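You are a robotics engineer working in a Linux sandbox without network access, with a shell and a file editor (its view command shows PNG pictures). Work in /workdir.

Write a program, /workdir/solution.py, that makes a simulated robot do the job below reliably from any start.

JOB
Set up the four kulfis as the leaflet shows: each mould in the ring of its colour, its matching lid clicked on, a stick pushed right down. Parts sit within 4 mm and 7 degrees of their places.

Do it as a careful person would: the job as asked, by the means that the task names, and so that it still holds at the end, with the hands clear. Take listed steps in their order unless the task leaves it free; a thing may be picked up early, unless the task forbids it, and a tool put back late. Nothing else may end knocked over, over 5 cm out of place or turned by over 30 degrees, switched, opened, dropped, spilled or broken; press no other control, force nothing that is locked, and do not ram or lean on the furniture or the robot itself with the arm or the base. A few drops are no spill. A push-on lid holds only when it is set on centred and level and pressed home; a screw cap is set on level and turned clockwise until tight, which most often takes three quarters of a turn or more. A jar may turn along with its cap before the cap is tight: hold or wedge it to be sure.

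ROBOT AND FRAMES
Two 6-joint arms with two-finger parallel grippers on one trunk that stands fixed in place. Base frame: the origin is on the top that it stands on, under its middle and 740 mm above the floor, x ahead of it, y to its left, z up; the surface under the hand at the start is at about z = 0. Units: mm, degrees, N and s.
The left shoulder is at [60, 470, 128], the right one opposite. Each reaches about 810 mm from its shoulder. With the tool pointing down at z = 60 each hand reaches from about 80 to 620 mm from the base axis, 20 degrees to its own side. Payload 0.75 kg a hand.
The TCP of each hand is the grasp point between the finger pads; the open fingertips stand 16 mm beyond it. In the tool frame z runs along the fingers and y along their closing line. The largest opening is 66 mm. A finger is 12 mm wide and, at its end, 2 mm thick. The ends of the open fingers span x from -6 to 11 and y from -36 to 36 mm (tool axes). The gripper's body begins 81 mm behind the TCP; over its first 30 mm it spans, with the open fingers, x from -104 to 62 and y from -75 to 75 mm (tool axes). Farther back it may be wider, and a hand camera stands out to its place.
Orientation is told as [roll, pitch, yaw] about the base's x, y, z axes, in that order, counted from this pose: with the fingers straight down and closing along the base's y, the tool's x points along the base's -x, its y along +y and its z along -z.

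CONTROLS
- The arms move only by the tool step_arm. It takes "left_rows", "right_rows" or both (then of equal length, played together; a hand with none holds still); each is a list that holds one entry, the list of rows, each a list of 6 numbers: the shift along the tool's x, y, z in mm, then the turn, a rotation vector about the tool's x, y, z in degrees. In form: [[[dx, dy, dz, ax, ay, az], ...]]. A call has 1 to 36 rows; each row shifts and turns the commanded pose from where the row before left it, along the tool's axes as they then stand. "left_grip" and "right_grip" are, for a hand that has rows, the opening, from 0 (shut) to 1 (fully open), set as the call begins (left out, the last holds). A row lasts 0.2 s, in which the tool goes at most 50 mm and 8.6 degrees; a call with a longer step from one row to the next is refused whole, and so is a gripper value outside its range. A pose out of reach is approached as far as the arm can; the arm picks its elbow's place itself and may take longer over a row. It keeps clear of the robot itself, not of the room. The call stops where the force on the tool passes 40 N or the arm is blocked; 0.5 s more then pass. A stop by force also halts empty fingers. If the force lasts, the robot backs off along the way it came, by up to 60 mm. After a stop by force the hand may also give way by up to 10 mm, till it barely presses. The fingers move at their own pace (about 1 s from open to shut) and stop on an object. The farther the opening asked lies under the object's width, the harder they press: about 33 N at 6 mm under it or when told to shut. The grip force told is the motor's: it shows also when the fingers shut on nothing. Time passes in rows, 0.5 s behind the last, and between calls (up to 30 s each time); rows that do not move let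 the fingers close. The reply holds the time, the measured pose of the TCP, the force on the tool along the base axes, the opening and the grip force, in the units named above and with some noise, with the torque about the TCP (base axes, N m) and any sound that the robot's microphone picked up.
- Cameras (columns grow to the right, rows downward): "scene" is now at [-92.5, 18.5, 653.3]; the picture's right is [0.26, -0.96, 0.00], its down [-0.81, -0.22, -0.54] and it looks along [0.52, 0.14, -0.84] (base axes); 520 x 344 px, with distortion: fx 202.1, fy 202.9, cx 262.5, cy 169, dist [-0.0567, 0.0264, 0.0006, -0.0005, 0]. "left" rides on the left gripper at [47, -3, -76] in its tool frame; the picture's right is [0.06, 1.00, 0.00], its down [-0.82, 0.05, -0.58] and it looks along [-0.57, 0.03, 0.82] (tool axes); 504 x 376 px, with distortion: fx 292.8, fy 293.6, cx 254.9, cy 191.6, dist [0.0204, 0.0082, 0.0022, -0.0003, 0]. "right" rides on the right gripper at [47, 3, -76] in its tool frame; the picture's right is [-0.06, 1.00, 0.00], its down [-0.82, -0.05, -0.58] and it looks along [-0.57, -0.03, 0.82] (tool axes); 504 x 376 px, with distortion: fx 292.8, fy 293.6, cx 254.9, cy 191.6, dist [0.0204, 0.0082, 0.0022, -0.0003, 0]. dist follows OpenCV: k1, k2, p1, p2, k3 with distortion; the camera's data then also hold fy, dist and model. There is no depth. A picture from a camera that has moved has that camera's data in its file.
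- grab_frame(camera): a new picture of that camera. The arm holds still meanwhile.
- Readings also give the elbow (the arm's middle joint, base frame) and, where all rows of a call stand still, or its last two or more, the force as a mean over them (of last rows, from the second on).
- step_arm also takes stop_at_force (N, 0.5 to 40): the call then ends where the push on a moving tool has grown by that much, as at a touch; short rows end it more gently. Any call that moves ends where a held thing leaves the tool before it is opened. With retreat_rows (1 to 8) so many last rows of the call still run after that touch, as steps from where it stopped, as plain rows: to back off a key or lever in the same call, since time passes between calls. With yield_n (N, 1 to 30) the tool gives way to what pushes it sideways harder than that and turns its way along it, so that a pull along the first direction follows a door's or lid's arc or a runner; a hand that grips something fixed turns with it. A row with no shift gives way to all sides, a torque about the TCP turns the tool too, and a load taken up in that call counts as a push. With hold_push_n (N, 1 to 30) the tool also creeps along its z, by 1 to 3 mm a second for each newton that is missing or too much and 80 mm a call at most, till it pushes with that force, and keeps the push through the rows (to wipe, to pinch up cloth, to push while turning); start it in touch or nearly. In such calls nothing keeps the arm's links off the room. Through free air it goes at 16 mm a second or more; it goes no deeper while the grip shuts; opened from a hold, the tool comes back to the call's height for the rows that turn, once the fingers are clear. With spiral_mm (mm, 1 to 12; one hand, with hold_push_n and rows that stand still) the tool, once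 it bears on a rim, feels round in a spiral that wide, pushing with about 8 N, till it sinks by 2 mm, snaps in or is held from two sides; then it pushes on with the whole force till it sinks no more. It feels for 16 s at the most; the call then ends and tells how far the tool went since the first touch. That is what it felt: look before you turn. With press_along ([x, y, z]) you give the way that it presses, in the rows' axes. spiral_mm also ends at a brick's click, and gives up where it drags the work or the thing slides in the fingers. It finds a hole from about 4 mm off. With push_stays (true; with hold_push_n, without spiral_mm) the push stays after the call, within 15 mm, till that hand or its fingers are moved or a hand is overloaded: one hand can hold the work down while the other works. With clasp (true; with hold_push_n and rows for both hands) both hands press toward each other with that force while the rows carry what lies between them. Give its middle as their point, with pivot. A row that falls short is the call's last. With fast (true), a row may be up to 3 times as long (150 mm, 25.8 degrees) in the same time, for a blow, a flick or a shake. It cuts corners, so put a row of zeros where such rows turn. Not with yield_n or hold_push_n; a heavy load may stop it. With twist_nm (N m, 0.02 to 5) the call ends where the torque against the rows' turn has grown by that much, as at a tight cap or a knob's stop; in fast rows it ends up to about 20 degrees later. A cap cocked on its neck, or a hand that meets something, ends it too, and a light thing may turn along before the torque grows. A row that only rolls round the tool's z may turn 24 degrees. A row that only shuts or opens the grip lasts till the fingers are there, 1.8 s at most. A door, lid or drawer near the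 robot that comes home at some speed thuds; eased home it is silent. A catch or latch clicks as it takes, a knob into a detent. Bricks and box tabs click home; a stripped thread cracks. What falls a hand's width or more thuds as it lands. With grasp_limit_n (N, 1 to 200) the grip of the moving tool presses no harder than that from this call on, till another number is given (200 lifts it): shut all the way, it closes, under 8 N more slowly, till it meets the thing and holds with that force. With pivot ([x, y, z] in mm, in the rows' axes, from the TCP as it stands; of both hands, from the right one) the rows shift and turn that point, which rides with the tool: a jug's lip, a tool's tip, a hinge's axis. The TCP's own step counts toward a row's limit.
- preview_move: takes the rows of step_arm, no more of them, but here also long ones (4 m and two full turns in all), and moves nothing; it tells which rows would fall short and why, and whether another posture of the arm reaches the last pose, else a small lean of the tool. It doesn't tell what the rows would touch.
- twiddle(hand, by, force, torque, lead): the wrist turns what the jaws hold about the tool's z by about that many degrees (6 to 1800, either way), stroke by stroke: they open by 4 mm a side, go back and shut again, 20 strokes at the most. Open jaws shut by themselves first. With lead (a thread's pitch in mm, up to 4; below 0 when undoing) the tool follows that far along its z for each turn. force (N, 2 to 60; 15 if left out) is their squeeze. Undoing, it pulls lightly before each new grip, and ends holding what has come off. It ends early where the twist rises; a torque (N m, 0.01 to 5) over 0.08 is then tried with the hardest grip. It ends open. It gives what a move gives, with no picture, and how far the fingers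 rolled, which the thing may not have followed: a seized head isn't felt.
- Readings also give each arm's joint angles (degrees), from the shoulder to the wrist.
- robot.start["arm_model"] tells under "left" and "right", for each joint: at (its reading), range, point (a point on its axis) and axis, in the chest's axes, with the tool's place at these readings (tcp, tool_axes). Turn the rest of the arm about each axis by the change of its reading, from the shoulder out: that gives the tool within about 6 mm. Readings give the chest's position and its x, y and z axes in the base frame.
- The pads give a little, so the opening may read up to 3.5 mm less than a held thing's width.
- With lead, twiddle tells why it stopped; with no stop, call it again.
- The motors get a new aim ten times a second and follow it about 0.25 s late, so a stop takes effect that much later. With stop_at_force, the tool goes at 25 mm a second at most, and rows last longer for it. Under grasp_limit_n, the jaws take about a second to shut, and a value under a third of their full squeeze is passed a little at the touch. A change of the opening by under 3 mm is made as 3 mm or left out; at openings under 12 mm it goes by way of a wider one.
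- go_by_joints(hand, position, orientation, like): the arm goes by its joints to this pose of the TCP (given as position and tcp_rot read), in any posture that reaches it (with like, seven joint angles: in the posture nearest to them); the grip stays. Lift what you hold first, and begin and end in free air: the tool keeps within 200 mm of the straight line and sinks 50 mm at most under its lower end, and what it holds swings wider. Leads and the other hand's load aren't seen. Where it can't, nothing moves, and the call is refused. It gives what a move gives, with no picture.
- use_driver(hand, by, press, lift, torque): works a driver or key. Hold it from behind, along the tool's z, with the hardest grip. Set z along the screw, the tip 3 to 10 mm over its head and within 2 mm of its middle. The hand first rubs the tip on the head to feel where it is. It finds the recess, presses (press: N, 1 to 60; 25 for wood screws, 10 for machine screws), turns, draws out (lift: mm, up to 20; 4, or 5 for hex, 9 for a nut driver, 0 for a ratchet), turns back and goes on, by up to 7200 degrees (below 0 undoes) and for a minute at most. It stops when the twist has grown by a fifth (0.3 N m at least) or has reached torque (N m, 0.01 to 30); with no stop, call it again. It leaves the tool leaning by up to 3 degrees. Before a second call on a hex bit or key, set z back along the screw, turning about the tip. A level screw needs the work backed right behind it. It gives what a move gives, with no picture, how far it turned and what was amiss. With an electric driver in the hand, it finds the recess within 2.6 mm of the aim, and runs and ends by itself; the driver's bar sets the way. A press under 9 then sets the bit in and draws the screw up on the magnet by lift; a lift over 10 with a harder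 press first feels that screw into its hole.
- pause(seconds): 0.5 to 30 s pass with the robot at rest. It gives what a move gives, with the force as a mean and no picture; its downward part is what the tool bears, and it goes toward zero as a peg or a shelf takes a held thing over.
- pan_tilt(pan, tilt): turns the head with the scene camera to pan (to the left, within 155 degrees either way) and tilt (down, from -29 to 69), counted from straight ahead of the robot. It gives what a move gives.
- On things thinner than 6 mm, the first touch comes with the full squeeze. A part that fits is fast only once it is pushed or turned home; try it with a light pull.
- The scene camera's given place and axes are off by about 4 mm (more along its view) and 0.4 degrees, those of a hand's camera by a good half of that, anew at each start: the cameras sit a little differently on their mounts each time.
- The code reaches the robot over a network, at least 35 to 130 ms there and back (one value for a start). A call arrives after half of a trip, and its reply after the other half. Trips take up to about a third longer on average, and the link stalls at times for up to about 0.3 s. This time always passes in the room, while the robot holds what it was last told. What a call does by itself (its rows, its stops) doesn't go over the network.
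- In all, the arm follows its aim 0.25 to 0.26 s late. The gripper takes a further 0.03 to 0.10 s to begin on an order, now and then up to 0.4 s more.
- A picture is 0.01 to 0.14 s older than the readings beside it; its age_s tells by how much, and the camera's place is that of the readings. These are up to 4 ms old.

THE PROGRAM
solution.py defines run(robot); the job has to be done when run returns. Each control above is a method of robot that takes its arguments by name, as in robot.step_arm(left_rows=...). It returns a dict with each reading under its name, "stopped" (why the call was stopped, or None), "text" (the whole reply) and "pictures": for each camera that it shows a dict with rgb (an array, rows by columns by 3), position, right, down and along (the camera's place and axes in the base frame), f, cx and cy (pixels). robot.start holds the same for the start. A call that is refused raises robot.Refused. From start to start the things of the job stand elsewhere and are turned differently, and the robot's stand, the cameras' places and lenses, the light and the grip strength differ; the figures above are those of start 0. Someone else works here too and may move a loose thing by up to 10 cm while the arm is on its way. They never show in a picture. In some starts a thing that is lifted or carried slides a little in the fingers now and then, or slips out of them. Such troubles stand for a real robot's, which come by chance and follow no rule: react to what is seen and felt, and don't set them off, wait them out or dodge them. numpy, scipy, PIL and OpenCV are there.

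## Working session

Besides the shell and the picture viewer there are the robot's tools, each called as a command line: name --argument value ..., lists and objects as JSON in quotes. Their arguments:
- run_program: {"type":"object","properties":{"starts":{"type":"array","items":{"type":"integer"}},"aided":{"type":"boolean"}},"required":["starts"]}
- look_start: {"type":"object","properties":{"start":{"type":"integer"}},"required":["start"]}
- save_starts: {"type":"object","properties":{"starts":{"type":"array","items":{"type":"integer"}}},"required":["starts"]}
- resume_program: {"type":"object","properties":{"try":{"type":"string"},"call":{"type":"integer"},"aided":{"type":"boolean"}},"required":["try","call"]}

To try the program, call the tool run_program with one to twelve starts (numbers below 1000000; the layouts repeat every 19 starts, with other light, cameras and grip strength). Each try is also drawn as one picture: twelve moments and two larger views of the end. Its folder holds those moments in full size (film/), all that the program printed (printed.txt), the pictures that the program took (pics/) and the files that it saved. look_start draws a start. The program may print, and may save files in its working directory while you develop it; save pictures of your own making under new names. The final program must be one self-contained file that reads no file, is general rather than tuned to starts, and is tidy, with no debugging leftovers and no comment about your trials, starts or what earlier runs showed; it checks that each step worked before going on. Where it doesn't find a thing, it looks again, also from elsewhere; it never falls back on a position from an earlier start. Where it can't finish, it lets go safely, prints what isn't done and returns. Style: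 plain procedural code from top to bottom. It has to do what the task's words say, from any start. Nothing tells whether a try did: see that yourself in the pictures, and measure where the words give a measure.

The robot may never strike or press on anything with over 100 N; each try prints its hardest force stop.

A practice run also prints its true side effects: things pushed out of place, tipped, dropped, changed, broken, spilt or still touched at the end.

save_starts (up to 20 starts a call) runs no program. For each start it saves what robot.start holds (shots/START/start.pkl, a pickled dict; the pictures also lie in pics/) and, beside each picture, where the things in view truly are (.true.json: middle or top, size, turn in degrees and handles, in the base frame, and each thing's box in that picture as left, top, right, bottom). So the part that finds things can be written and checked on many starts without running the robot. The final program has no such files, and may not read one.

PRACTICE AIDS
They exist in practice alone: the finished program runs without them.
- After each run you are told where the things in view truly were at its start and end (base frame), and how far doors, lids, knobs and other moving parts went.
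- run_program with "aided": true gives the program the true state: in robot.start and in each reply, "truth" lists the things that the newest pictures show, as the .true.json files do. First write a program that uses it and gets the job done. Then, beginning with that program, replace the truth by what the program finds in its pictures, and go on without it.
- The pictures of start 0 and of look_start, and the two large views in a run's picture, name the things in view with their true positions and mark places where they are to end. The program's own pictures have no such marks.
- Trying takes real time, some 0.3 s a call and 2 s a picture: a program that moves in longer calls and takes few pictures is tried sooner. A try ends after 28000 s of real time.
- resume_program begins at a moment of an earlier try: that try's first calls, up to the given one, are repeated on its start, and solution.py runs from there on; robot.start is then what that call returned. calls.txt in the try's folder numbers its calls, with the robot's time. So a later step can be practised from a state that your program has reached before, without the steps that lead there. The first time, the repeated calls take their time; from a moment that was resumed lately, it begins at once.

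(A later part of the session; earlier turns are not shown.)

```bash
cd /workdir; cat src/p1* src/p2*
```

```text
"""Set up four kulfis: every mould into its ring, then the lids clicked on, then the sticks pushed down.

Millimetres, degrees, newtons. A part's pose is its foot (middle of its underside) and its up axis.
A hand's pose is the middle between its fingertips and the tool's axes.
"""
import cv2
import numpy as np
from scipy.optimize import least_squares
from scipy.spatial import cKDTree
from scipy.spatial.transform import Rotation

# ---------------------------------------------------------------- the robot

HANDS = ("left", "right")
OTHER = {"left": "right", "right": "left"}
MIRROR = {"left": -1.0, "right": 1.0}
UPPER_ARM, ELBOW_BEND, FOREARM, WRIST_TO_TCP = 305.94, 11.31, 300.0, 199.7
JOINT_LOW = np.array([-100.0, -75.0, 24.0, -150.0, 18.0, -168.0])
JOINT_HIGH = np.array([120.0, 64.0, 150.0, 150.0, 121.0, 168.0])
TIP_IN_TOOL = np.array([3.5, 0.0, 16.0])
FULL_GAP = 66.0
TOOL_DOWN = np.diag([-1.0, 1.0, -1.0])
UP = np.array([0.0, 0.0, 1.0])
LENS = ("f", "fy", "cx", "cy", "dist")
FINGERTIP_EDGES = np.array([[(4.8, 2.5, -1.0), (9.0, 10.5, -21.0), (-1, 0, 0)],        # from, to, way into the finger
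                            [(3.5, 0.0, -0.1), (-3.5, 0.0, 0.2), (0, 1, 0)],
                            [(-5.9, 0.0, -2.5), (-9.0, 0.0, -21.0), (1, 0, 0)]])
SAG = np.array([0.0, 0.155, 0.17, 0.0, 0.4, 0.0])             # degrees a joint gives per N m of its own weight
STICTION = np.array([0.26, 0.2, 0.42, 0.12, 0.15, 0.2])       # degrees a moving joint trails its command
STIFFNESS = np.array([3.6, 3.6, 4.8, 1.4, 1.4, 0.8])          # N m for each degree that a joint is held back
STICTION_PER_NM = np.array([0.0, 0.07, 0.0, 0.0, 0.0, 0.0])

# ---------------------------------------------------------------- the kit

COLOURS = ("yellow", "green", "pink", "brown")                # in their order along the stand
STICKS = [("stick", number) for number in range(4)]           # the other parts are named (kind, colour)
RING_PITCH, RING_OUTER, RING_INNER = 72.0, 29.85, 21.8
STAND_TOP, RACK_TOP, BOARD_TOP = 49.0, 33.0, 9.0
BOXES = {"stand": (150.0, 40.0, STAND_TOP), "rack": (81.0, 16.0, RACK_TOP)}           # half length, half width, top
LEAFLET_SLOPE, LEAFLET_HALF = 60.0, 222.0
KEEP_OUT = dict(foot=np.array([470.0, 0.0, 0.0]), half=500.0)         # stands for the leaflet till that is seen
LEAFLET_DISCS = [(68.5, -90.0 - 28.8 * i, 0.0) for i in range(4)]     # its lids from above: up the sheet, across it
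WALL_AHEAD, WALL_RIGHT, WALL_LEFT = 680.0, -620.0, 770.0      # the walls stand no nearer than this
HEIGHT = {"mould": 80.0, "lid": 21.0, "stick": 115.0}
PIVOT = {"mould": 58.0, "lid": 12.0, "stick": 70.0, "stand": STAND_TOP, "ring": 0.0, "fingers": 0.0}   # best-seen height
SOLIDS = {      # from height, to height, radius below, radius above
    "mould": [(0.0, 65.0, 15.5, 23.0), (65.0, 80.0, 23.0, 23.0)], "lid": [(0.0, 12.0, 27.0, 27.0), (12.0, 21.0, 8.0, 8.0)],
    "stick": [(0.0, 115.0, 3.0, 3.0)],
    "pole": [(0.0, 700.0, 35.0, 35.0)], "base": [(0.0, 40.0, 110.0, 110.0), (40.0, 170.0, 70.0, 70.0)],
}
PROFILES = {    # corners from foot to top: radius, height, whether the next face is coloured, whether the corner shows
    "mould": [(0.0, 0.0, 0, 0), (15.5, 0.0, 0, 1), (21.4, 52.1, 1, 1), (22.9, 65.0, 0, 1), (22.9, 80.0, 0, 0),
              (21.8, 80.0, 0, 0), (21.8, 76.0, 0, 0)],
    "lid": [(3.3, 12.0, 1, 0), (3.3, 8.5, 1, 1), (23.8, 8.5, 1, 1), (23.8, 0.0, 1, 1), (26.4, 0.0, 1, 1),
            (26.6, 12.5, 1, 1), (8.0, 12.5, 1, 1), (8.0, 21.0, 1, 1), (5.3, 21.0, 1, 1), (3.8, 16.5, 0, 0)],
    "stick": [(0.0, 0.0, 1, 0), (1.6, 0.0, 1, 0), (3.0, 3.0, 1, 0), (3.0, 112.0, 1, 0), (1.6, 115.0, 1, 0),
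              (0.0, 115.0, 1, 0)],
}
OUTSIDE = {"mould": 9.0, "lid": 25.0, "stick": -1.0}       # edges beyond this radius stand against the background
TINTS = {       # hue, its half width, and the least saturation, in log-ratio colour space
    "yellow": (-77.0, 15.0, 0.36), "green": (-118.0, 25.0, 0.22), "pink": (26.0, 28.0, 0.12),
    "brown": (-36.0, 28.0, 0.15), "wood": (-64.0, 17.0, 0.18),
}
SUPPORT = {"stand": 0.6, "mould": 0.62, "lid": 0.66, "stick": 0.78}   # the least share of found edges for a sighting
EDGES = {"stand": 170, "mould": 85, "lid": 80, "stick": 45}           # and the least number of edge points in view
HOME = {"mould": 7.0, "lid": 79.5, "stick": 19.5}                     # the height of each part's foot when it is home
MOUTH = {"mould": STAND_TOP, "lid": 87.0, "stick": 100.5}              # the height at which its foot goes in
GRASP = {       # height of the fingers' lowest corner, their reach past the axis, the width there, lift at the goal
    "mould": (59.0, 12.0, 45.8, 80.0), "lid": (14.0, 6.0, 16.0, 45.0), "stick": (93.0, 6.0, 6.0, 115.0),
}
WAIST = {"mould": (22.0, 38.0), "stick": (57.0, 6.0)}                 # height and width of a grasp for tight places
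SKIRT_TOP, SKIRT_WIDTH = 11.5, 53.0                                   # an upturned lid is taken by its skirt
DESCENT = {"mould": (43, 34, 20, 8), "lid": (87, 83, 80.5), "stick": (100, 96, 91, 70, 45, 26, 19)}    # heights of the foot
COCKED = 12.0                                                         # how far a part leans that is caught askew in its seat
SIGHT_RANGE, STAND_OFF, NUDGE = 520.0, 50.0, 44.0
RELAY_COST, HAND_OVER_COST = 7.0, 14.0
MOST_MISHAPS = 6
TILTS = np.arange(-170.0, 181.0, 10.0)
TABLE_SPOTS = [(380, 520), (380, 300), (250, 400), (420, -330), (420, -120), (280, -220), (240, 580), (240, 220),
               (260, -400), (260, -40), (420, 90), (190, 90), (430, 660), (180, -220), (170, 330), (400, -500),
               (70, 220), (100, 660), (70, -220)]

arms = {}       # per hand: command, readings and calibration
world = {}      # the robot, the last reply and all that has been seen


# ---------------------------------------------------------------- geometry

def unit(v):
    v = np.asarray(v, float)
    return v / np.maximum(np.linalg.norm(v, axis=-1, keepdims=True), 1e-9)


def length(v):
    return np.linalg.norm(v, axis=-1)


def angle(a, b):
    return np.degrees(np.arccos(np.clip((unit(a) * unit(b)).sum(-1), -1, 1)))


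def turn(vector):
    return Rotation.from_rotvec(vector, degrees=True).as_matrix()


def turn_vector(matrix):
    return Rotation.from_matrix(matrix).as_rotvec(degrees=True)


def about(axis, degrees):
    """Rotation matrices about base axis 0, 1 or 2, for any array of angles."""
    a = np.radians(np.asarray(degrees, float))
    i, j = (axis + 1) % 3, (axis + 2) % 3
    m = np.zeros(a.shape + (3, 3))
    m[..., axis, axis] = 1
    m[..., i, i] = m[..., j, j] = np.cos(a)
    m[..., j, i], m[..., i, j] = np.sin(a), -np.sin(a)
    return m


def frame_of(axis):
    """Axes whose z is the given direction."""
    z = unit(axis)
    x = unit(np.cross([0.0, 1.0, 0.0], z) if abs(z[2]) > 0.7 else np.cross(UP, z))
    return np.stack([x, np.cross(z, x), z], -1)


def spokes(count):
    a = np.arange(count) * 2 * np.pi / count
    return np.c_[np.cos(a), np.sin(a), np.zeros(count)]


# ---------------------------------------------------------------- kinematics

def shoulder(hand):
    return np.array([60.0, -470.0 * MIRROR[hand], 127.9])


def chain(hand, q):
    """TCP, tool axes, and the point and axis of every joint."""
    s = MIRROR[hand]
    waist = about(2, s * q[..., 0])
    elbow = shoulder(hand) + (waist @ about(1, q[..., 1] + ELBOW_BEND))[..., 2] * UPPER_ARM
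    forearm = waist @ about(1, q[..., 1] + q[..., 2])
    wrist = elbow + forearm[..., 2] * FOREARM
    rolled = forearm @ about(2, s * q[..., 3])
    tool = rolled @ about(1, q[..., 4]) @ about(2, s * q[..., 5])
    base = np.broadcast_to(shoulder(hand), wrist.shape)
    points = np.stack([base, base, elbow, wrist, wrist, wrist], -2)
    axes = np.stack([s * waist[..., 2], waist[..., 1], waist[..., 1],
                     s * forearm[..., 2], rolled[..., 1], s * tool[..., 2]], -2)
    return wrist + tool[..., 2] * WRIST_TO_TCP, tool, points, axes


def solve_joints(hand, tcp, tool):
    """Joint angles for TCP poses, elbow up; NaN where the arm is too short."""
    s = MIRROR[hand]
    w = tcp - tool[..., 2] * WRIST_TO_TCP - shoulder(hand)
    d = length(w)
    with np.errstate(invalid="ignore"):
        lift = np.degrees(np.arccos((UPPER_ARM ** 2 + d * d - FOREARM ** 2) / (2 * UPPER_ARM * d)))
        fold = np.degrees(np.arccos((d * d - UPPER_ARM ** 2 - FOREARM ** 2) / (2 * UPPER_ARM * FOREARM)))
    heading = np.degrees(np.arctan2(w[..., 1], w[..., 0]))
    lean = angle(w, UP) - lift
    m = np.swapaxes(about(2, heading) @ about(1, lean + fold), -1, -2) @ tool
    wrist = np.degrees([s * np.arctan2(m[..., 1, 2], m[..., 0, 2]), np.arccos(np.clip(m[..., 2, 2], -1, 1)),
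                        s * np.arctan2(m[..., 2, 1], -m[..., 2, 0])])
    return np.stack([s * heading, lean - ELBOW_BEND, fold + ELBOW_BEND, *wrist], -1)


def hand_pose(hand, q=None):
    """Where the fingertips truly are at these joint readings (default: the present ones)."""
    arm = arms[hand]
    tcp, tool = chain(hand, (arm["q"] if q is None else q) + arm["zero"])[:2]
    return tcp + tool @ arm["tip"], tool


def joints_for(hand, tip, tool):
    arm = arms[hand]
    return solve_joints(hand, tip - tool @ arm["tip"], tool) - arm["zero"]


def joint_margin(q):
    """Degrees to the nearest limit of the range in use; negative where out of it."""
    return np.nan_to_num(np.minimum(q - JOINT_LOW, JOINT_HIGH - q).min(-1), nan=-99.0)


def weight_torques(hand, q):
    tcp, tool, points, axes = chain(hand, q)
    torques = np.zeros(6)
    for mass, centre, joints in ((0.8, (points[1] + points[2]) / 2, 2), (0.75, (points[2] + points[3]) / 2, 4),
                                 (0.9, points[3] + tool[:, 2] * 70, 6)):
        torques[:joints] -= np.cross(axes, centre - points)[:joints, 2] * mass * 9.81e-3
    return torques


# ---------------------------------------------------------------- motion

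def take_readings(reply):
    world["reply"] = reply
    world["heard"] += str(reply.get("heard", ""))
    for hand in HANDS:
        tool = Rotation.from_euler("xyz", reply[hand + "_tcp_rot"], degrees=True).as_matrix() @ TOOL_DOWN
        q = solve_joints(hand, np.array(reply[hand + "_position"], float), tool)
        told = np.delete(np.array(reply[hand + "_joint angles"], float), 2)
        arms[hand]["q"] = q if np.abs(q - told).max() < 1.5 else told
        arms[hand]["gap"] = reply[hand + "_finger_gap"]
        arms[hand]["force"] = np.array(reply.get(hand + "_mean force", reply[hand + "_force"]), float)


def sag(hand, q):
    return -SAG * weight_torques(hand, q)


def stiction(hand, q):
    return STICTION + STICTION_PER_NM * np.abs(weight_torques(hand, q))


def send(hand, commands, **options):
    """Play joint commands as rows. True if the call ran through."""
    arm, robot = arms[hand], world["robot"]
    tcp, tool = chain(hand, np.array([arm["command"], *commands]))[:2]
    back = np.swapaxes(tool[:-1], 1, 2)
    rows = np.c_[(back @ np.diff(tcp, axis=0)[..., None])[..., 0], turn_vector(back @ tool[1:])]
    try:
        reply = robot.step_arm(**{hand + "_rows": [rows.tolist()]}, **options)
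    except robot.Refused:
        world["mishaps"] += 1
        return False
    take_readings(reply)
    arm["command"] = np.array(commands[-1])
    if reply["stopped"] or any("out of reach" in key for key in reply):
        arm["command"] = arm["q"].copy()
        world["mishaps"] += "left the tool" not in str(reply["stopped"])
        return False
    return True


def must_stop():
    """Whether the arms have met things, or fallen short, too often for it to be safe to go on."""
    return world["mishaps"] > MOST_MISHAPS


def follow(hand, path, speed=36.0, rest=0):
    """Go through joint poses at up to speed mm a row, leading each joint by its sag and friction."""
    arm = arms[hand]
    began = previous = arm["q"]
    command, rows = arm["command"], []
    for q in path:
        way = np.clip((q - previous) / 0.08, -1, 1)
        goal = q + sag(hand, q) + arm["bias"] + way * stiction(hand, q)
        tcp, tool = chain(hand, np.linspace(command, goal, 9))[:2]
        turned = length(turn_vector(np.swapaxes(tool[:-1], 1, 2) @ tool[1:])).max()
        count = int(max(length(np.diff(tcp, axis=0)).max() * 8 / speed, turned * 8 / 7.5)) + 1
        rows += list(np.linspace(command, goal, count + 1)[1:])
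        began, previous, command = previous, q, goal
    rows += [command] * rest
    for first in range(0, len(rows), 36):
        if not send(hand, rows[first:first + 36]):
            return False
    arm["moved"] = np.where((arm["q"] - began) * way > 0, arm["q"] - began, 0.0)
    arrived = length(hand_pose(hand)[0] - hand_pose(hand, path[-1])[0]) < 45
    world["mishaps"] += not arrived
    return arrived


def learn_bias(hand):
    """After a move in free air: take over what the sag and friction model has missed."""
    arm = arms[hand]
    q, moved = arm["q"], arm["moved"]
    lead, band = arm["command"] - q - sag(hand, q), stiction(hand, q)
    slid = np.abs(moved) > 0.12
    seen = np.where(slid, lead - np.sign(moved) * band, np.clip(arm["bias"], lead - band, lead + band))
    arm["bias"] = np.clip(arm["bias"] + 0.6 * (seen - arm["bias"]), -3.5, 3.5)


def settle(hand, tip, tool, within, tries, point=np.zeros(3), height_counts=True):
    """Bring a point that rides on the hand onto its goal, by the joint readings. Returns how far off it is left."""
    for attempt in range(tries + 1):
        now, axes = hand_pose(hand)
        off = now + axes @ point - tip - tool @ point
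        allowed = UP * np.clip(off[2], -2.5, 5.0) * (not height_counts)
        left = length(off - allowed)
        there = left < within and length(turn_vector(axes @ tool.T)) < within + 0.7
        if there or attempt == tries or length(arms[hand]["force"]) > 14:
            break
        goal = joints_for(hand, tip + allowed, tool)
        if np.isnan(goal).any() or not follow(hand, [goal], 12.0):
            return np.inf
        learn_bias(hand)
    return left


def straight(hand, tip, tool, step=12.0):
    """Joint poses along the straight line from the hand to this pose."""
    now, axes = hand_pose(hand)
    twist = turn_vector(tool @ axes.T)
    count = int(max(length(tip - now) / step, length(twist) / 6)) + 1
    t = np.linspace(0, 1, count + 1)[1:, None]
    return joints_for(hand, now + (tip - now) * t, turn(twist * t) @ axes)


def slide(hand, tip, tool, speed=12.0):
    path = straight(hand, tip, tool, speed * 0.7)
    return not np.isnan(path).any() and follow(hand, path, speed)


def grip(hand, gap, **options):
    arm = arms[hand]
    send(hand, [arm["command"]] * 2, **{hand + "_grip": float(np.clip(gap / FULL_GAP, 0, 1))}, **options)
    for _ in range(4):
        before = arm["gap"]
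        if abs(before - gap) < 1.0:
            break
        send(hand, [arm["command"]])
        if abs(arm["gap"] - before) < 0.3:
            break
    return arm["gap"]


def wake(robot):
    """The first command is the level pose, from which the soft arms have sagged a little."""
    world.clear()
    world.update(robot=robot, white={}, stand=None, calibration=np.zeros(27), parts={}, rack=None, seated={},
                 done=set(), lost={}, goes={}, heard="", mishaps=0, leaflet=KEEP_OUT)
    for hand in HANDS:
        arms[hand] = dict(zero=np.zeros(6), tip=TIP_IN_TOOL.copy(), bias=np.zeros(6), moved=np.zeros(6), held=None,
                          planned=[], offering=False, failed=[])
    take_readings(robot.start)
    for hand in HANDS:
        arm = arms[hand]
        tcp, tool = chain(hand, arm["q"])[:2]
        picture = robot.start["pictures"][hand]
        axes = np.array([picture["right"], picture["down"], picture["along"]]).T
        arm["mount"] = (tool.T @ (picture["position"] - tcp), turn(turn_vector(tool.T @ axes)))
        arm["given mount"] = arm["mount"]
        arm["lens"] = {key: picture[key] for key in LENS}
        arm["command"] = arm["q"] + sag(hand, arm["q"])
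        if length(turn_vector(tool @ TOOL_DOWN)) < 3:
            arm["command"] = solve_joints(hand, tcp + UP * 9, TOOL_DOWN)
```

```bash
cd /workdir; cat src/p3*
```

```text
# ---------------------------------------------------------------- pictures

def camera_pose(hand, q):
    arm = arms[hand]
    tcp, tool = chain(hand, q + arm["zero"])[:2]
    return tcp + tool @ arm["mount"][0], tool @ arm["mount"][1]


def project(picture, points):
    """Pixels of base-frame points; what lies behind the lens falls far outside the picture."""
    p = (points - picture["eye"]) @ picture["axes"]
    depth = np.maximum(p[..., 2], 1.0)
    x, y = p[..., 0] / depth, p[..., 1] / depth
    k1, k2, p1, p2 = picture["dist"][:4]
    r = np.minimum(x * x + y * y, 3.0)
    stretch = 1 + r * (k1 + r * k2)
    return np.stack([picture["f"] * (x * stretch + 2 * p1 * x * y + p2 * (r + 2 * x * x)) + picture["cx"],
                     picture["fy"] * (y * stretch + 2 * p2 * x * y + p1 * (r + 2 * y * y)) + picture["cy"]], -1)


def sample(image, pixels):
    """The image between its pixels; zero outside it."""
    flat = pixels.reshape(-1, 2).astype(np.float32)
    block = np.resize(flat, (len(flat) // 1000 + 1, 1000, 2))
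    values = cv2.remap(image, block, None, cv2.INTER_LINEAR).reshape((-1,) + image.shape[2:])
    return values[:len(flat)].reshape(pixels.shape[:-1] + image.shape[2:])


def white_of(rgb):
    """The camera's colour cast, from the brighter half of a picture, which is table and paper."""
    pixels = rgb.reshape(-1, 3) + 2.0
    least = pixels.min(1)
    bright = pixels[(least >= np.percentile(least, 55)) & (pixels.max(1) < 250)]
    return np.exp(np.median(np.log(bright / bright[:, 1:2]), 0)) if len(bright) else np.ones(3)


def tint_maps(rgb, white):
    level = np.log(cv2.GaussianBlur(rgb, (0, 0), 0.6) / white.astype(np.float32) + 6)
    u, v = level[..., 0] - level[..., 1], level[..., 2] - level[..., 1]
    hue, strength = np.degrees(np.arctan2(v, u)), np.hypot(u, v)
    return {name: np.clip((width - np.abs(hue - middle)) / 6, 0, 1) * np.clip(2 * strength / least - 1.5, 0, 1)
            for name, (middle, width, least) in TINTS.items()}


def blank(area, picture, points):
    """Clear the part of the area that the hull of the points covers in the picture."""
    ahead = points[(points - picture["eye"]) @ picture["axes"][:, 2] > 8]
    if len(ahead) > 2:
        cv2.fillConvexPoly(area, cv2.convexHull(project(picture, ahead).astype(np.int32)), 0)


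def open_area(picture):
    """1 where the picture is not hidden by fingers; those that offer a part lie behind it."""
    area = np.ones(picture["rgb"].shape[:2], np.float32)
    for hand in HANDS:
        tip, tool = hand_pose(hand)
        for finger in () if arms[hand]["offering"] else finger_pieces(arms[hand]["gap"]):
            blank(area, picture, tip + finger @ tool.T)
    return cv2.erode(area, np.ones((5, 5)), borderValue=0)


def develop(camera, shot):
    picture = {key: shot[key] for key in LENS}
    picture.update(camera=camera, rgb=np.asarray(shot["rgb"], np.float32))
    if camera in HANDS:
        picture.update(q=arms[camera]["q"], gap=arms[camera]["gap"])
        picture["eye"], picture["axes"] = camera_pose(camera, picture["q"])
    else:
        picture["eye"] = np.array(shot["position"], float)
        picture["axes"] = turn(turn_vector(np.array([shot["right"], shot["down"], shot["along"]]).T))
    casts = world["white"].setdefault(camera, [])
    casts.append(white_of(picture["rgb"]))
    picture["tint"] = tint_maps(picture["rgb"], np.median(casts, 0))
    picture["open"] = open_area(picture)
    return picture


def take_picture(camera):
    return develop(camera, world["robot"].grab_frame(camera=camera)["pictures"][camera])


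# ---------------------------------------------------------------- fitting outlines to pictures

def outline(kind, eye):
    """The edges of a part seen from eye, in its own frame: points, their directions, the way into the part's
    face, and whether that face is coloured against something else."""
    corners = np.array(PROFILES[kind], float)
    steps = np.diff(corners[:, :2], axis=0)
    normals = unit(steps[:, ::-1] * [1, -1])
    radial = spokes(48)
    around = np.cross(UP, radial)
    edges = []
    for i in range(1, len(corners) - 1):
        inner = corners[i, 0] < OUTSIDE[kind] or normals[i, 0] < -0.5
        if inner and (corners[i, 1] > PIVOT[kind]) != (eye[2] > PIVOT[kind]):
            continue
        points = radial * corners[i, 0] + UP * corners[i, 1]
        facing = [(unit(eye - points) * (radial * normals[j, 0] + UP * normals[j, 1])).sum(1) for j in (i - 1, i)]
        bulges = normals[i - 1] @ steps[i] < 0
        for face, way, mine, other in ((i - 1, -1, *facing), (i, 1, *facing[::-1])):
            painted, other_painted = corners[face, 2], corners[face - way, 2]
            owns_crease = corners[i, 3] > 0 and (painted, way) > (other_painted, -way)
            keep = (mine > 0.12) & np.where(other > 0.12, owns_crease, bulges)
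            inward = way * unit(radial * steps[face, 0] + UP * steps[face, 1])
            coloured = painted * np.maximum(other <= 0.12, 1 - other_painted) * (corners[i, 0] > OUTSIDE[kind])
            edges.append(np.c_[points, around, inward, coloured][keep][::int(1 + 12 / (corners[i, 0] + 1))])
    for i in np.flatnonzero(steps[:, 1] > 5):
        count = int(steps[i, 1] / 3)
        r, z = (corners[i, :2] + steps[i] * (np.arange(count)[:, None] + 0.5) / count).T
        cosine = (r[0] - normals[i, 1] / normals[i, 0] * (eye[2] - z[0])) / max(length(eye[:2]), 1e-6)
        for side in (-1, 1) * bool(abs(cosine) < 0.9 and r[0] > OUTSIDE[kind]):
            out = about(2, np.degrees(np.arctan2(eye[1], eye[0]) + side * np.arccos(cosine)))[:, 0]
            rest = np.r_[unit(out * steps[i, 0] + UP * steps[i, 1]), -out, corners[i, 2]]
            edges.append(np.c_[r[:, None] * out + z[:, None] * UP, np.tile(rest, (count, 1))])
    return np.vstack(edges)


def edges_of(thing, picture):
    """The edges of a part or of the stand's rings in the base frame, as (colour, edges) groups."""
    foot, axes = thing["foot"], thing["axes"]
    if thing["kind"] == "stand":
        radial = spokes(48)
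        groups = [(colour, np.c_[ring_offset(colour) + UP * STAND_TOP + radial * r, np.cross(UP, radial),
                                 radial * way, np.ones(48)])
                  for colour in COLOURS for r, way in ((RING_OUTER, -1), (RING_INNER, 1))]
    elif thing["kind"] == "fingers":
        lines = [np.c_[np.linspace(a, b, 12) + [0, picture["gap"] / 2, 0], np.tile(np.r_[unit(b - a), way, 0], (12, 1))]
                 for a, b, way in FINGERTIP_EDGES]
        groups = [("wood", np.vstack(lines) * np.r_[[1, side, 1] * 3, 1]) for side in (-1, 1)]
    else:
        groups = [(thing["tint"], outline(thing["kind"], (picture["eye"] - foot) @ axes))]
    placed = [(tint, np.c_[foot + e[:, :3] @ axes.T, e[:, 3:6] @ axes.T, e[:, 6:9] @ axes.T, e[:, 9]])
              for tint, e in groups]
    return [(tint, e[e[:, 2] > thing.get("hidden below", -50)]) for tint, e in placed]


def ring_offset(colour):
    return np.array([(COLOURS.index(colour) - 1.5) * RING_PITCH, 0.0, 0.0])


def hidden(points, eye, others):
    """Which points have one of the other things between them and the eye."""
    rays = points[:, None] + unit(eye - points)[:, None] * np.arange(2.0, 170.0, 6.0)[:, None]
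    blocked = np.zeros(len(points), bool)
    for other in others if len(points) else ():
        if distance_to(other, rays[len(rays) // 2]).min() < 130:
            blocked |= (distance_to(other, rays) < -0.3).any(1)
    return blocked


def measure_edges(picture, tint, edges, reach):
    """Look for each edge within reach pixels. For those in view: the point, how its pixel moves across the edge
    as the point moves, how far off the edge was found, and how sure that is (0 if none was found)."""
    pixels = project(picture, edges[:, :3])
    along = unit(project(picture, edges[:, :3] + edges[:, 3:6] * 0.1) - pixels)
    across = along[:, ::-1] * [1, -1]
    across *= -np.sign((across * (project(picture, edges[:, :3] + edges[:, 6:9] * 0.1) - pixels)).sum(1))[:, None]
    shown = np.all([sample(picture["open"], pixels + across * s) > 0.9 for s in (-2, 2)], 0)
    points, painted, pixels, across = edges[shown, :3], edges[shown, 9] > 0, pixels[shown], across[shown]
    offsets = np.arange(-reach - 3, reach + 3.1, 0.5)
    line = pixels[:, None] + across[:, None] * offsets[:, None]
    rgb, colour = sample(picture["rgb"], line), sample(picture["tint"][tint], line)
    contrast = length(rgb[:, 8:-4] - rgb[:, 4:-8])
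    drop = np.maximum(colour[:, :-12], colour[:, 2:-10]) - np.minimum(colour[:, 12:], colour[:, 10:-2])
    free = sample(picture["open"], line[:, 6:-6]) > 0.9
    strength = np.where(painted[:, None], np.clip(drop * 2 - 0.4, 0, 1), 1) * contrast * free
    best = (strength * (1 - 0.5 * (offsets[6:-6] / (reach + 0.5)) ** 2)).argmax(1)
    row = np.arange(len(points))
    window = rgb[row[:, None], best[:, None] + np.arange(2, 11)]
    step = window[:, -1] - window[:, 0]
    share = ((window - window[:, :1]) * step[:, None]).sum(2) / np.maximum((step * step).sum(1), 1)[:, None]
    found = offsets[6 + best] + (0.5 - np.clip(share, 0, 1)).sum(1) * 0.5
    sure = np.clip(strength[row, best] / np.where(painted, 20, 30) - 0.35, 0, 1) * np.where(painted, 1, 0.5)
    if tint == "wood" and painted.any():                # by its shading a stick may seem thinner or thicker than it is
        sides = [found[(sure > 0.1) & (across @ across[-1] * side > 0.9)] for side in (-1, 1)]
        if min(map(len, sides)) > 5:
            found -= np.clip(np.mean([np.median(side) for side in sides]), -1.3, 0.7)
    slope = np.stack([((project(picture, points + nudge * 0.1) - pixels) * across).sum(1) * 10
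                      for nudge in np.eye(3)], 1)
    return points, slope, found, sure, painted


def fit(thing, pictures, spread, reaches=(9, 6, 4, 2, 2), others=()):
    """The thing moved so that its outline lies on the edges in the pictures. spread tells how far it may shift and
    turn (3 + 3, base axes). The result tells its support (the share of its edges that were found) and covariance."""
    fitted = dict(thing, support=0.0, seen=0, covariance=np.diag(np.square(spread)))
    prior = np.diag(1 / np.square(spread))
    middle = UP * PIVOT[thing["kind"]]
    for reach in reaches:
        found = [measure_edges(picture, tint, edges[~hidden(edges[:, :3], picture["eye"], others)], reach)
                 for picture in pictures for tint, edges in edges_of(fitted, picture)]
        points, slope, off, sure, painted = (np.concatenate(column) for column in zip(*found))
        if (sure > 0).sum() < 12:
            return dict(thing, support=0.0, seen=len(sure), covariance=np.diag(np.square(spread)))
        centre = fitted["foot"] + fitted["axes"] @ middle
        slope = np.c_[slope, np.radians(np.cross(points - centre, slope))]
        gone = np.r_[centre - thing["foot"] - thing["axes"] @ middle, turn_vector(fitted["axes"] @ thing["axes"].T)]
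        change = np.zeros(6)
        for scale in np.geomspace(max(reach / 2.5, 0.6), max(reach / 8, 0.35), 5):
            weight = sure / (1 + ((off - slope @ change) / scale) ** 2) / (scale + 0.3) ** 2
            information = slope.T @ (slope * weight[:, None]) + prior
            change = np.linalg.solve(information, slope.T @ (weight * off) - prior @ gone)
        axes = turn(change[3:]) @ fitted["axes"]
        on_edge = (sure > 0.1) & (np.abs(off - slope @ change) < 1.0)
        fitted.update(foot=centre + change[:3] - axes @ middle, axes=axes, seen=len(sure),
                      covariance=np.linalg.inv(information), support=np.average(on_edge, weights=0.5 + 0.5 * painted))
    return fitted


# ---------------------------------------------------------------- searching pictures

def pattern(kind):
    """Sample points on and around a part: place, outward normal (zero: always counts), +1 coloured or -1 not."""
    def band(radius, height, sign, normal_up=None, count=12):
        radial = spokes(count)
        normal = radial if normal_up is None else np.tile(UP * normal_up, (count, 1))
        return np.c_[radial * radius + UP * height, normal, np.full(count, sign)]

    if kind == "mould":
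        return np.vstack([band(20.6, 58, 1, count=20), band(10, 78, 1, 1, 3), band(18.5, 40, -1), band(22.5, 74, -1),
                          band(31, 62, -1, 0, 6)])
    if kind == "lid":
        return np.vstack([band(22, 12, 1, 0), band(13, 12, 1, 0, 6), band(35, 8, -1, 0, 16)])
    if kind == "ring":
        return np.vstack([band(26, 0, 1, 0), band(35, 0, -1, 0, 6), band(13, 0, -1, 0, 3)])
    if kind == "disc":
        return np.vstack([band(7, 0, 1, 0, 6), band(21, 0, -1, 0, 6)])
    heights = np.linspace(32, 111, 7)
    return np.vstack([band(0, z, 1, 0, 1) for z in heights] + [band(8, z, -1, 0, 5) for z in heights[::3]]
                     + [band(0, z, -1, 0, 1) for z in (122, 125, 128, 132)])


def match(picture, tint, samples, feet, axes):
    """For each pose, how well a colour pattern agrees with the picture (1 at best)."""
    points = feet[:, None] + samples[:, :3] @ np.swapaxes(axes, -1, -2)
    normals = samples[:, 3:6] @ np.swapaxes(axes, -1, -2)
    facing = ((picture["eye"] - points) * normals).sum(-1) >= 0.2 * length(picture["eye"] - feet)[:, None] * length(normals)
    pixels = project(picture, points)
    counts = facing * sample(picture["open"], pixels)
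    colour = sample(picture["tint"][tint], pixels) * counts
    on, off = samples[:, 6] > 0, samples[:, 6] < 0
    enough = np.maximum(counts[:, on].sum(1), 0.7 * facing[:, on].sum(1) + 0.5)
    return colour[:, on].sum(1) / enough - colour[:, off].sum(1) / (counts[:, off].sum(1) + 0.5)


def table_cells(picture, tint, height, spacing, around, sight_range=np.inf):
    """Places on a level grid over the table that have this colour within around mm of them in the picture."""
    x, y = np.meshgrid(np.arange(-60, 660, spacing), np.arange(-640, 770, spacing))
    cells = np.c_[x.ravel(), y.ravel(), np.full(x.size, height)]
    colour = (picture["tint"][tint] * picture["open"] > 0.4).astype(np.uint8)
    apart = cv2.distanceTransform(1 - colour, cv2.DIST_L2, 3)
    pixels, away = project(picture, cells), length(cells - picture["eye"])
    near = sample(apart, pixels) * away / picture["f"] < around
    cells = cells[near & (away < sight_range) & (sample(np.ones_like(apart), pixels) > 0.9)]
    rays = np.linspace(cells, picture["eye"], 12)
    return cells if world["leaflet"] is KEEP_OUT else cells[(leaflet_room(rays) > -10).all(0)]


def best_apart(candidates, count, apart):
    """The best-scoring candidates that lie at least apart mm from each other."""
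    kept = []
    for candidate in sorted(candidates, key=lambda c: -c["score"]):
        if len(kept) < count and all(length(middle_of(candidate) - middle_of(k)) > apart for k in kept):
            kept.append(candidate)
    return kept


def middle_of(thing):
    return thing["foot"] + thing["axes"][:, 2] * PIVOT[thing["kind"]]


def search_stand(picture):
    """The stand pose whose four rings agree best with the picture."""
    best = dict(name="stand", kind="stand", score=0.0)
    rings, level, yaws = pattern("ring"), np.eye(3), about(2, np.arange(0, 360, 2.0))
    for colour in COLOURS[:3]:
        cells = table_cells(picture, colour, STAND_TOP, 3, RING_OUTER)
        scores = match(picture, colour, rings, cells, level)
        found = [dict(kind="ring", foot=cells[i], axes=level, score=scores[i]) for i in np.argsort(-scores)[:300]]
        for ring in best_apart(found, 4, 15):
            middles = ring["foot"] - yaws @ ring_offset(colour)
            total = np.mean([match(picture, c, rings, middles + yaws @ ring_offset(c), level) for c in COLOURS], 0)
            if total.max() > best["score"]:
                best.update(score=total.max(), foot=middles[total.argmax()] * [1, 1, 0], axes=yaws[total.argmax()])
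    return best


def search_leaflet(picture):
    """The leaflet, found by the row of lids that it shows; its foot is the middle of its lower edge."""
    x, y = np.meshgrid(np.arange(400.0, 640.0, 3.0), np.arange(-300.0, 500.0, 3.0))
    feet, axes = np.c_[x.ravel(), y.ravel(), np.zeros(x.size)], about(1, -LEAFLET_SLOPE)
    scores = np.mean([match(picture, colour, pattern("disc"), feet + axes @ disc, axes)
                      for colour, disc in zip(COLOURS, LEAFLET_DISCS)], 0)
    return dict(foot=feet[scores.argmax()], half=LEAFLET_HALF) if scores.max() > 0.5 else KEEP_OUT


def leaflet_room(points):
    """How far points lie before or beside the leaflet."""
    leaflet = world["leaflet"]
    p = points - leaflet["foot"]
    return np.maximum(p @ about(1, -LEAFLET_SLOPE)[:, 2] - 3, np.abs(p[..., 1]) - leaflet["half"])


def resting_poses(kind, fallen):
    """The ways a loose part can rest, in groups of (height of its middle, axes): those on the table and those on the
    stand. Only a fallen part has the odd ones."""
    def leaning(height, slope, step, turns=360):
        return [(height, about(2, yaw) @ about(1, slope)) for yaw in range(0, turns, step)]

    usual = [[(floor + PIVOT[kind], np.eye(3)) for floor in (0.0, BOARD_TOP)[kind != "mould":]]]
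    if kind == "mould":
        usual.append(leaning(25.0, 84, 12, 180))
        odd = [leaning(26.0, 180, 360)]
        on_stand = [leaning(25.0 + STAND_TOP, 84, 12, 180), leaning(100.0, 0, 360), leaning(65.0, 0, 360),
                    leaning(67.0, COCKED, 60)]
    elif kind == "lid":
        odd = [leaning(13.0, 180, 360) + leaning(15.0, 155, 45), leaning(28.0, 60, 30) + leaning(28.0, 120, 30)]
        on_stand = [leaning(STAND_TOP + 12, 0, 360), leaning(70.0, 40, 45) + leaning(92.0, 10, 90)]
    else:
        odd = [leaning(6.0, 90, 4, 180), leaning(22.0, 72, 6) + leaning(36.0, 55, 6)]
        on_stand = [leaning(STAND_TOP + 3, 90, 4, 180)]
    return usual + odd * fallen, on_stand * fallen


def search(picture, kind, tint, count, fallen):
    """The likeliest poses of a loose part in the picture. A lying mould is offered both ways round."""
    samples, guesses = pattern(kind), []
    spacing, around = (2.0, 1.5) if kind == "stick" else (4.0, 5.0)
    on_table, on_stand = resting_poses(kind, fallen)
    for poses, near in [(poses, np.inf) for poses in on_table] + [(poses, 10.0) for poses in on_stand]:
        upturned = kind == "mould" and poses[0][1][2, 2] < -0.9           # only the near half of its band shows
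        found = []
        cells = {z: table_cells(picture, tint, z, spacing, around + 17 * upturned, SIGHT_RANGE) for z in dict(poses)}
        for height, axes in poses:
            feet = cells[height][distance_to(world["stand"], cells[height] * [1, 1, 0]) < near] - axes[:, 2] * PIVOT[kind]
            scores = match(picture, tint, samples, feet, axes)
            found += [dict(kind=kind, tint=tint, foot=feet[i], axes=axes, score=scores[i])
                      for i in np.argsort(-scores)[:60] if scores[i] > 0.25]
        guesses += best_apart(found, count, 25)
    flipped = [dict(guess, axes=about(2, 180) @ guess["axes"],
                    foot=middle_of(guess) - about(2, 180) @ guess["axes"][:, 2] * PIVOT[kind])
               for guess in guesses if kind == "mould" and abs(guess["axes"][2, 2]) < 0.5]
    return guesses + flipped
```

```bash
cd /workdir; cat src/p4* src/p5*
```

```text
# ---------------------------------------------------------------- room to move

def block(near, far, spacing):
    """Points on a tapered box, given by its two ends as (z, least x, most x, least y, most y)."""
    near, far = np.array(near, float), np.array(far, float)
    points = []
    for z, x0, x1, y0, y1 in np.linspace(near, far, int(abs(far[0] - near[0]) / spacing) + 2):
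        x, y = np.meshgrid(np.linspace(x0, x1, int((x1 - x0) / spacing) + 2),
                           np.linspace(y0, y1, int((y1 - y0) / spacing) + 2))
        keep = np.isin(x, (x0, x1)) | np.isin(y, (y0, y1)) | (z in (near[0], far[0]))
        points.append(np.c_[x[keep], y[keep], np.full(keep.sum(), z)])
    return np.vstack(points)


FINGER = [block((0, -6, 6, 0, 2), (-60, -16, 17, 0, 26), 8.0), block((-60, -18, 20, 1, 28), (-97, -24, 28, 2, 42), 14.0)]
BODY = np.vstack([block((-85, 30, 60, -22, 22), (-125, 30, 60, -22, 22), 15.0),
                  block((-105, -108, -35, -26, 26), (-170, -112, -35, -26, 26), 20.0),
                  block((-97, -32, 30, -78, 78), (-135, -32, 30, -78, 78), 18.0),
                  block((-135, -42, 42, -42, 42), (-250, -42, 42, -42, 42), 28.0)])


def finger_pieces(gap):
    return [(piece + [0, gap / 2, 0]) * [1, side, 1] for piece in FINGER for side in (-1, 1)]


def part_points(kind):
    return np.vstack([spokes(12) * np.interp(z, (z0, z1), (r0, r1)) + UP * z for z0, z1, r0, r1 in SOLIDS[kind]
                      for z in np.linspace(z0, z1, int((z1 - z0) / 12) + 2)])


def body_of(thing):
    return thing["foot"] + part_points(thing["kind"]) @ thing["axes"].T


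def hand_points(gap, held=None):
    """The hand, and what it holds, as points in the hand's frame."""
    pieces = finger_pieces(gap) + [BODY]
    if held:
        pieces.append(body_of(held))
    return np.vstack(pieces)


def arm_points(hand, q, points):
    """The given hand points, the forearm's underside and flanks and the back of the elbow in the base frame, for any
    array of joint poses."""
    tcp, tool, joints, axes = chain(hand, q + arms[hand]["zero"])
    placed = tcp[..., None, :] + (points + arms[hand]["tip"]) @ np.swapaxes(tool, -1, -2)
    elbow, hinge = joints[..., 2:3, :], axes[..., 2:3, :]
    forearm = elbow + (joints[..., 3:4, :] - elbow) * np.linspace(0, 1, 7)[:, None]
    links = np.concatenate([forearm, elbow - 100 * np.cross(hinge, unit(elbow - shoulder(hand)))], -2)
    return np.concatenate([placed, forearm - UP * 45, links + hinge * 40, links - hinge * 40], -2)


def arm_cloud(hand):
    """The arm as points, where it is and where it is about to go; without the fingertips while they offer a part."""
    arm = arms[hand]
    points = hand_points(arm["gap"], arm["held"])
    if arm["offering"]:
        points = points[points[:, 2] < -55]
    return arm_points(hand, np.array([arm["q"], *arm["planned"]]), points).reshape(-1, 3)


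def distance_to(thing, points):
    """How far points lie outside a thing; a little less than the truth near its corners."""
    p = (points - thing["foot"]) @ thing["axes"]
    z = p[..., 2]
    if thing["kind"] in BOXES:
        return (np.abs(p) - BOXES[thing["kind"]]).max(-1)
    radius = np.hypot(p[..., 0], p[..., 1])
    return np.min([np.maximum(radius - np.interp(z, (z0, z1), (r0, r1)), np.maximum(z0 - z, z - z1))
                   for z0, z1, r0, r1 in SOLIDS[thing["kind"]]], 0)


def obstacles(without=()):
    fixed = [dict(kind="pole", foot=np.array([20.0, 0.0, 0.0]), axes=np.eye(3))]
    fixed += [dict(kind="base", foot=shoulder(hand) * [1, 1, 0], axes=np.eye(3)) for hand in HANDS]
    known = [part for name, part in world["parts"].items() if name not in without]
    return fixed + known + [world[name] for name in BOXES if world[name] and name not in without]


def clearance(hand, q, points, without=(), floor=BOARD_TOP, whole_arm=True):
    """For each joint pose, the least room (up to 60 mm) between the arm and the table, the walls, the leaflet, the
    known things and the other arm. Without whole_arm only the given points count, and they may brush the leaflet."""
    cloud = arm_points(hand, q, points).astype(np.float32)[..., :None if whole_arm else len(points), :]
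    x, y, z = np.moveaxis(cloud, -1, 0)
    leaflet = leaflet_room(cloud) + 12 * (not whole_arm)
    room = np.min([z - floor, leaflet, WALL_AHEAD - x, y - WALL_RIGHT, WALL_LEFT - y], 0)
    low, high = cloud.reshape(-1, 3).min(0) - 60, cloud.reshape(-1, 3).max(0) + 60
    for thing in obstacles(without):
        near = np.ones(room.shape, bool) if thing["kind"] in ("pole", "base") else z < 190
        if (np.abs(thing["foot"] - (low + high) / 2) < (high - low) / 2 + 160)[:2].all():
            room[near] = np.minimum(room[near], distance_to(thing, cloud[near]))
    theirs = arm_cloud(OTHER[hand])
    near = ((cloud > theirs.min(0) - 85) & (cloud < theirs.max(0) + 85)).all(-1)
    if near.any():
        room[near] = np.minimum(room[near], cKDTree(theirs).query(cloud[near], distance_upper_bound=85)[0] - 25)
    return np.minimum(room.min(-1), 60.0)


def strain(q):
    """A cost for awkward joint poses: near a limit, near full stretch or much twisted."""
    return (np.maximum(14 - joint_margin(q), 0) / 7) ** 2 + (q[..., 3] / 70) ** 2 + (q[..., 5] / 130) ** 2


def lifted(hand, q, points, height):
    """The joint pose raised till the hand and its load are this high: straight up as far as that goes well, and then
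    swung about the shoulder."""
    tip, tool = hand_pose(hand, q)
    upward = joints_for(hand, tip + UP * np.arange(0, 300, 12.0)[:, None], tool)
    easy = (joint_margin(upward) > min(joint_margin(q), 12) - 0.5) & (np.abs(upward - q).max(1) < 45)
    poses = np.vstack([q, upward[np.logical_and.accumulate(easy)]])
    swung = poses[-1] - np.outer(np.arange(0, 50, 1.5), [0, 1, 0, 0, 0, 0])
    poses = np.vstack([poses, swung[swung[:, 1] > JOINT_LOW[1]]])
    high = arm_points(hand, poses, points)[..., 2].min(-1) >= height
    return poses[high.argmax() if high.any() else -1]


def free_path(hand, start, goal, room=18.0):
    """Joint poses from start to goal through free air: up, across over all that could stand there, and down."""
    arm = arms[hand]
    points = hand_points(arm["gap"], arm["held"])
    needed = min(room, clearance(hand, np.array([start, goal]), points).min() - 3)
    short = length(arm_points(hand, start, points) - arm_points(hand, goal, points))[:200].max() < 70
    for height in (0,) * int(short) + (105,) * bool(world["rack"]) + (140, 180, 230, 290) + (0,) * (room < 10):
        over = [lifted(hand, q, points, height) for q in (start, goal)]
        legs = [np.linspace(a, b, int(np.abs(b - a).max() / 2) + 2) for a, b in zip([start, *over], [*over, goal])]
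        lowest = arm_points(hand, legs[1], points)[..., 2].min()
        if clearance(hand, np.vstack(legs), points).min() >= needed and lowest > min(height - 12, 100):
            return [q for q, before in zip([*over, goal], [start, *over]) if np.abs(q - before).max() > 0.01] or [goal]
    return None


def travel(hand, goal, rest=1):
    """Go to a joint pose through free air, directly or by way of the parking pose. True if the hand got there."""
    if np.isnan(goal).any() or clearance(hand, goal[None], BODY)[0] < -10:
        return False
    start, parking = arms[hand]["q"], parking_pose(hand)
    path = free_path(hand, start, goal)
    if not path:
        onward = free_path(hand, parking, goal)
        out = onward and (free_path(hand, start, parking) or free_path(hand, start, parking, 7.0))
        path = out and out + onward
    return bool(path) and follow(hand, path, 36.0 if arms[hand]["held"] else 46.0, rest)


def parking_pose(hand):
    return joints_for(hand, np.array([280.0, -450.0 * MIRROR[hand], 320.0]), TOOL_DOWN)


def park(hand):
    return np.abs(parking_pose(hand) - arms[hand]["q"]).max() < 4 or travel(hand, parking_pose(hand), rest=0)


def view_poses(hand, target, distances, slants, row=110.0, rolls=(0,), turns=range(-180, 180, 20)):
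    """Reachable joint poses from which the hand's camera sees the target in this picture row, slanted from straight
    down by one of slants; and the direction of sight from each."""
    arm = arms[hand]
    grid = [g.ravel() for g in np.meshgrid(distances, slants, rolls, turns)]
    heading = np.degrees(np.arctan2(*(target - shoulder(hand))[1::-1]))
    ray = arm["mount"][1] @ unit([0.0, (row - arm["lens"]["cy"]) / arm["lens"]["fy"], 1.0])
    ahead = np.degrees(np.arctan2(-ray[0], ray[2]))
    tool = (about(2, heading + grid[3]) @ about(1, -grid[1]) @ about(2, grid[2]) @ about(1, ahead) @ TOOL_DOWN)
    sight = tool @ ray
    tcp = target - sight * grid[0][:, None] - tool @ arm["mount"][0]
    q = solve_joints(hand, tcp, tool) - arm["zero"]
    reachable = joint_margin(q) > 2
    return q[reachable], sight[reachable]
# ---------------------------------------------------------------- calibration

def solve_calibration(views):
    """From pictures of the stand: its pose, and each arm's joint zeros and camera mount."""
    given = world["stand"]

    def apply(x):
        for hand, part in zip(HANDS, x[3:].reshape(2, 12)):
            place, axes = arms[hand]["given mount"]
            arms[hand].update(zero=part[:6], mount=(place + part[6:9], turn(part[9:]) @ axes))
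        return dict(given, foot=given["foot"] + [x[0], x[1], 0], axes=about(2, x[2]) @ given["axes"])

    def misfit(x):
        stand = apply(x)
        errors = [x[:3] / 20, x[3:] / np.tile([1, 1, 1, 3, 3, 3, 2.5, 2.5, 2.5, 0.3, 0.3, 0.3], 2)]
        for hand, q, middle, axes, scale in views:
            eye, camera = camera_pose(hand, q)
            errors.append(scale @ np.r_[eye + camera @ middle - middle_of(stand),
                                        turn_vector(camera @ axes @ stand["axes"].T)])
        return np.concatenate(errors)

    solution = least_squares(misfit, world["calibration"] * (np.arange(27) > 2), loss="soft_l1", x_scale="jac", ftol=1e-4)
    world.update(stand=apply(solution.x), calibration=solution.x)


def stand_view(picture):
    """The stand as one picture shows it, relative to the camera; None if it is not plainly there."""
    found = search_stand(picture)
    if found["score"] < 0.3:
        return None
    found = fit(found, [picture], [15, 15, 15, 4, 4, 4], (12, 9, 6, 4, 2, 2))
    if found["support"] < 0.7 or found["seen"] < 170:
        return None
    noise = found["covariance"] + np.diag([0.4, 0.4, 0.4, 0.1, 0.1, 0.1]) ** 2
    return (picture["camera"], picture["q"], (middle_of(found) - picture["eye"]) @ picture["axes"],
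            picture["axes"].T @ found["axes"], np.linalg.inv(np.linalg.cholesky(noise)))


def find_fingertips(hand, pictures):
    """Where the fingertips are in the tool's frame, from the brightest that each pixel has been."""
    arm = arms[hand]
    rgb = np.max([picture["rgb"] for picture in pictures], 0)
    picture = dict(pictures[-1], rgb=rgb, open=np.ones(rgb.shape[:2], np.float32), eye=arm["mount"][0], axes=arm["mount"][1])
    guess = dict(kind="fingers", foot=TIP_IN_TOOL + arm["mount"][0] - arm["given mount"][0], axes=np.eye(3))
    found = fit(guess, [picture], [2, 2, 2, 0.1, 0.1, 0.1], (14, 10, 6, 3, 2))
    arm["tip"] = found["foot"] if found["support"] > 0.6 else guess["foot"]


def calibrate():
    """Look at the stand from unlike postures with each hand. True if both arms got enough good views."""
    views, pictures = [], {hand: [] for hand in HANDS}
    for hand in HANDS:
        stand = world["stand"]
        q = np.vstack([view_poses(hand, middle_of(stand) + stand["axes"][:, 0] * along, (210, 280), (10, 30, 50), 120,
                                  range(-90, 91, 30), range(-80, 81, 20))[0] for along in (-40, 40)])
        q = q[(strain(q) < 2.5)]
        q = q[clearance(hand, q, hand_points(FULL_GAP)[::3], floor=100.0) > 25]
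        weighted = q * [2.0, 1.0, 1.0, 1.0, 1.0, 0.6]
        order = [np.argmin(length(weighted - weighted.mean(0)))]
        while len(order) < min(14, len(q)):
            order.append(np.min([length(weighted - weighted[i]) for i in order], 0).argmax())
        while order and len(pictures[hand]) < 7:
            nearest = min(order[:7 - len(pictures[hand])], key=lambda i: np.abs(q[i] - arms[hand]["q"]).max())
            order.remove(nearest)
            if travel(hand, q[nearest], rest=2):
                picture = take_picture(hand)
                view = stand_view(picture)
                if view:
                    views.append(view)
                    pictures[hand].append(picture)
        park(hand)
        if len(pictures[hand]) < 4:
            return False
    solve_calibration(views)
    for hand in HANDS:
        find_fingertips(hand, pictures[hand])
    return True
```

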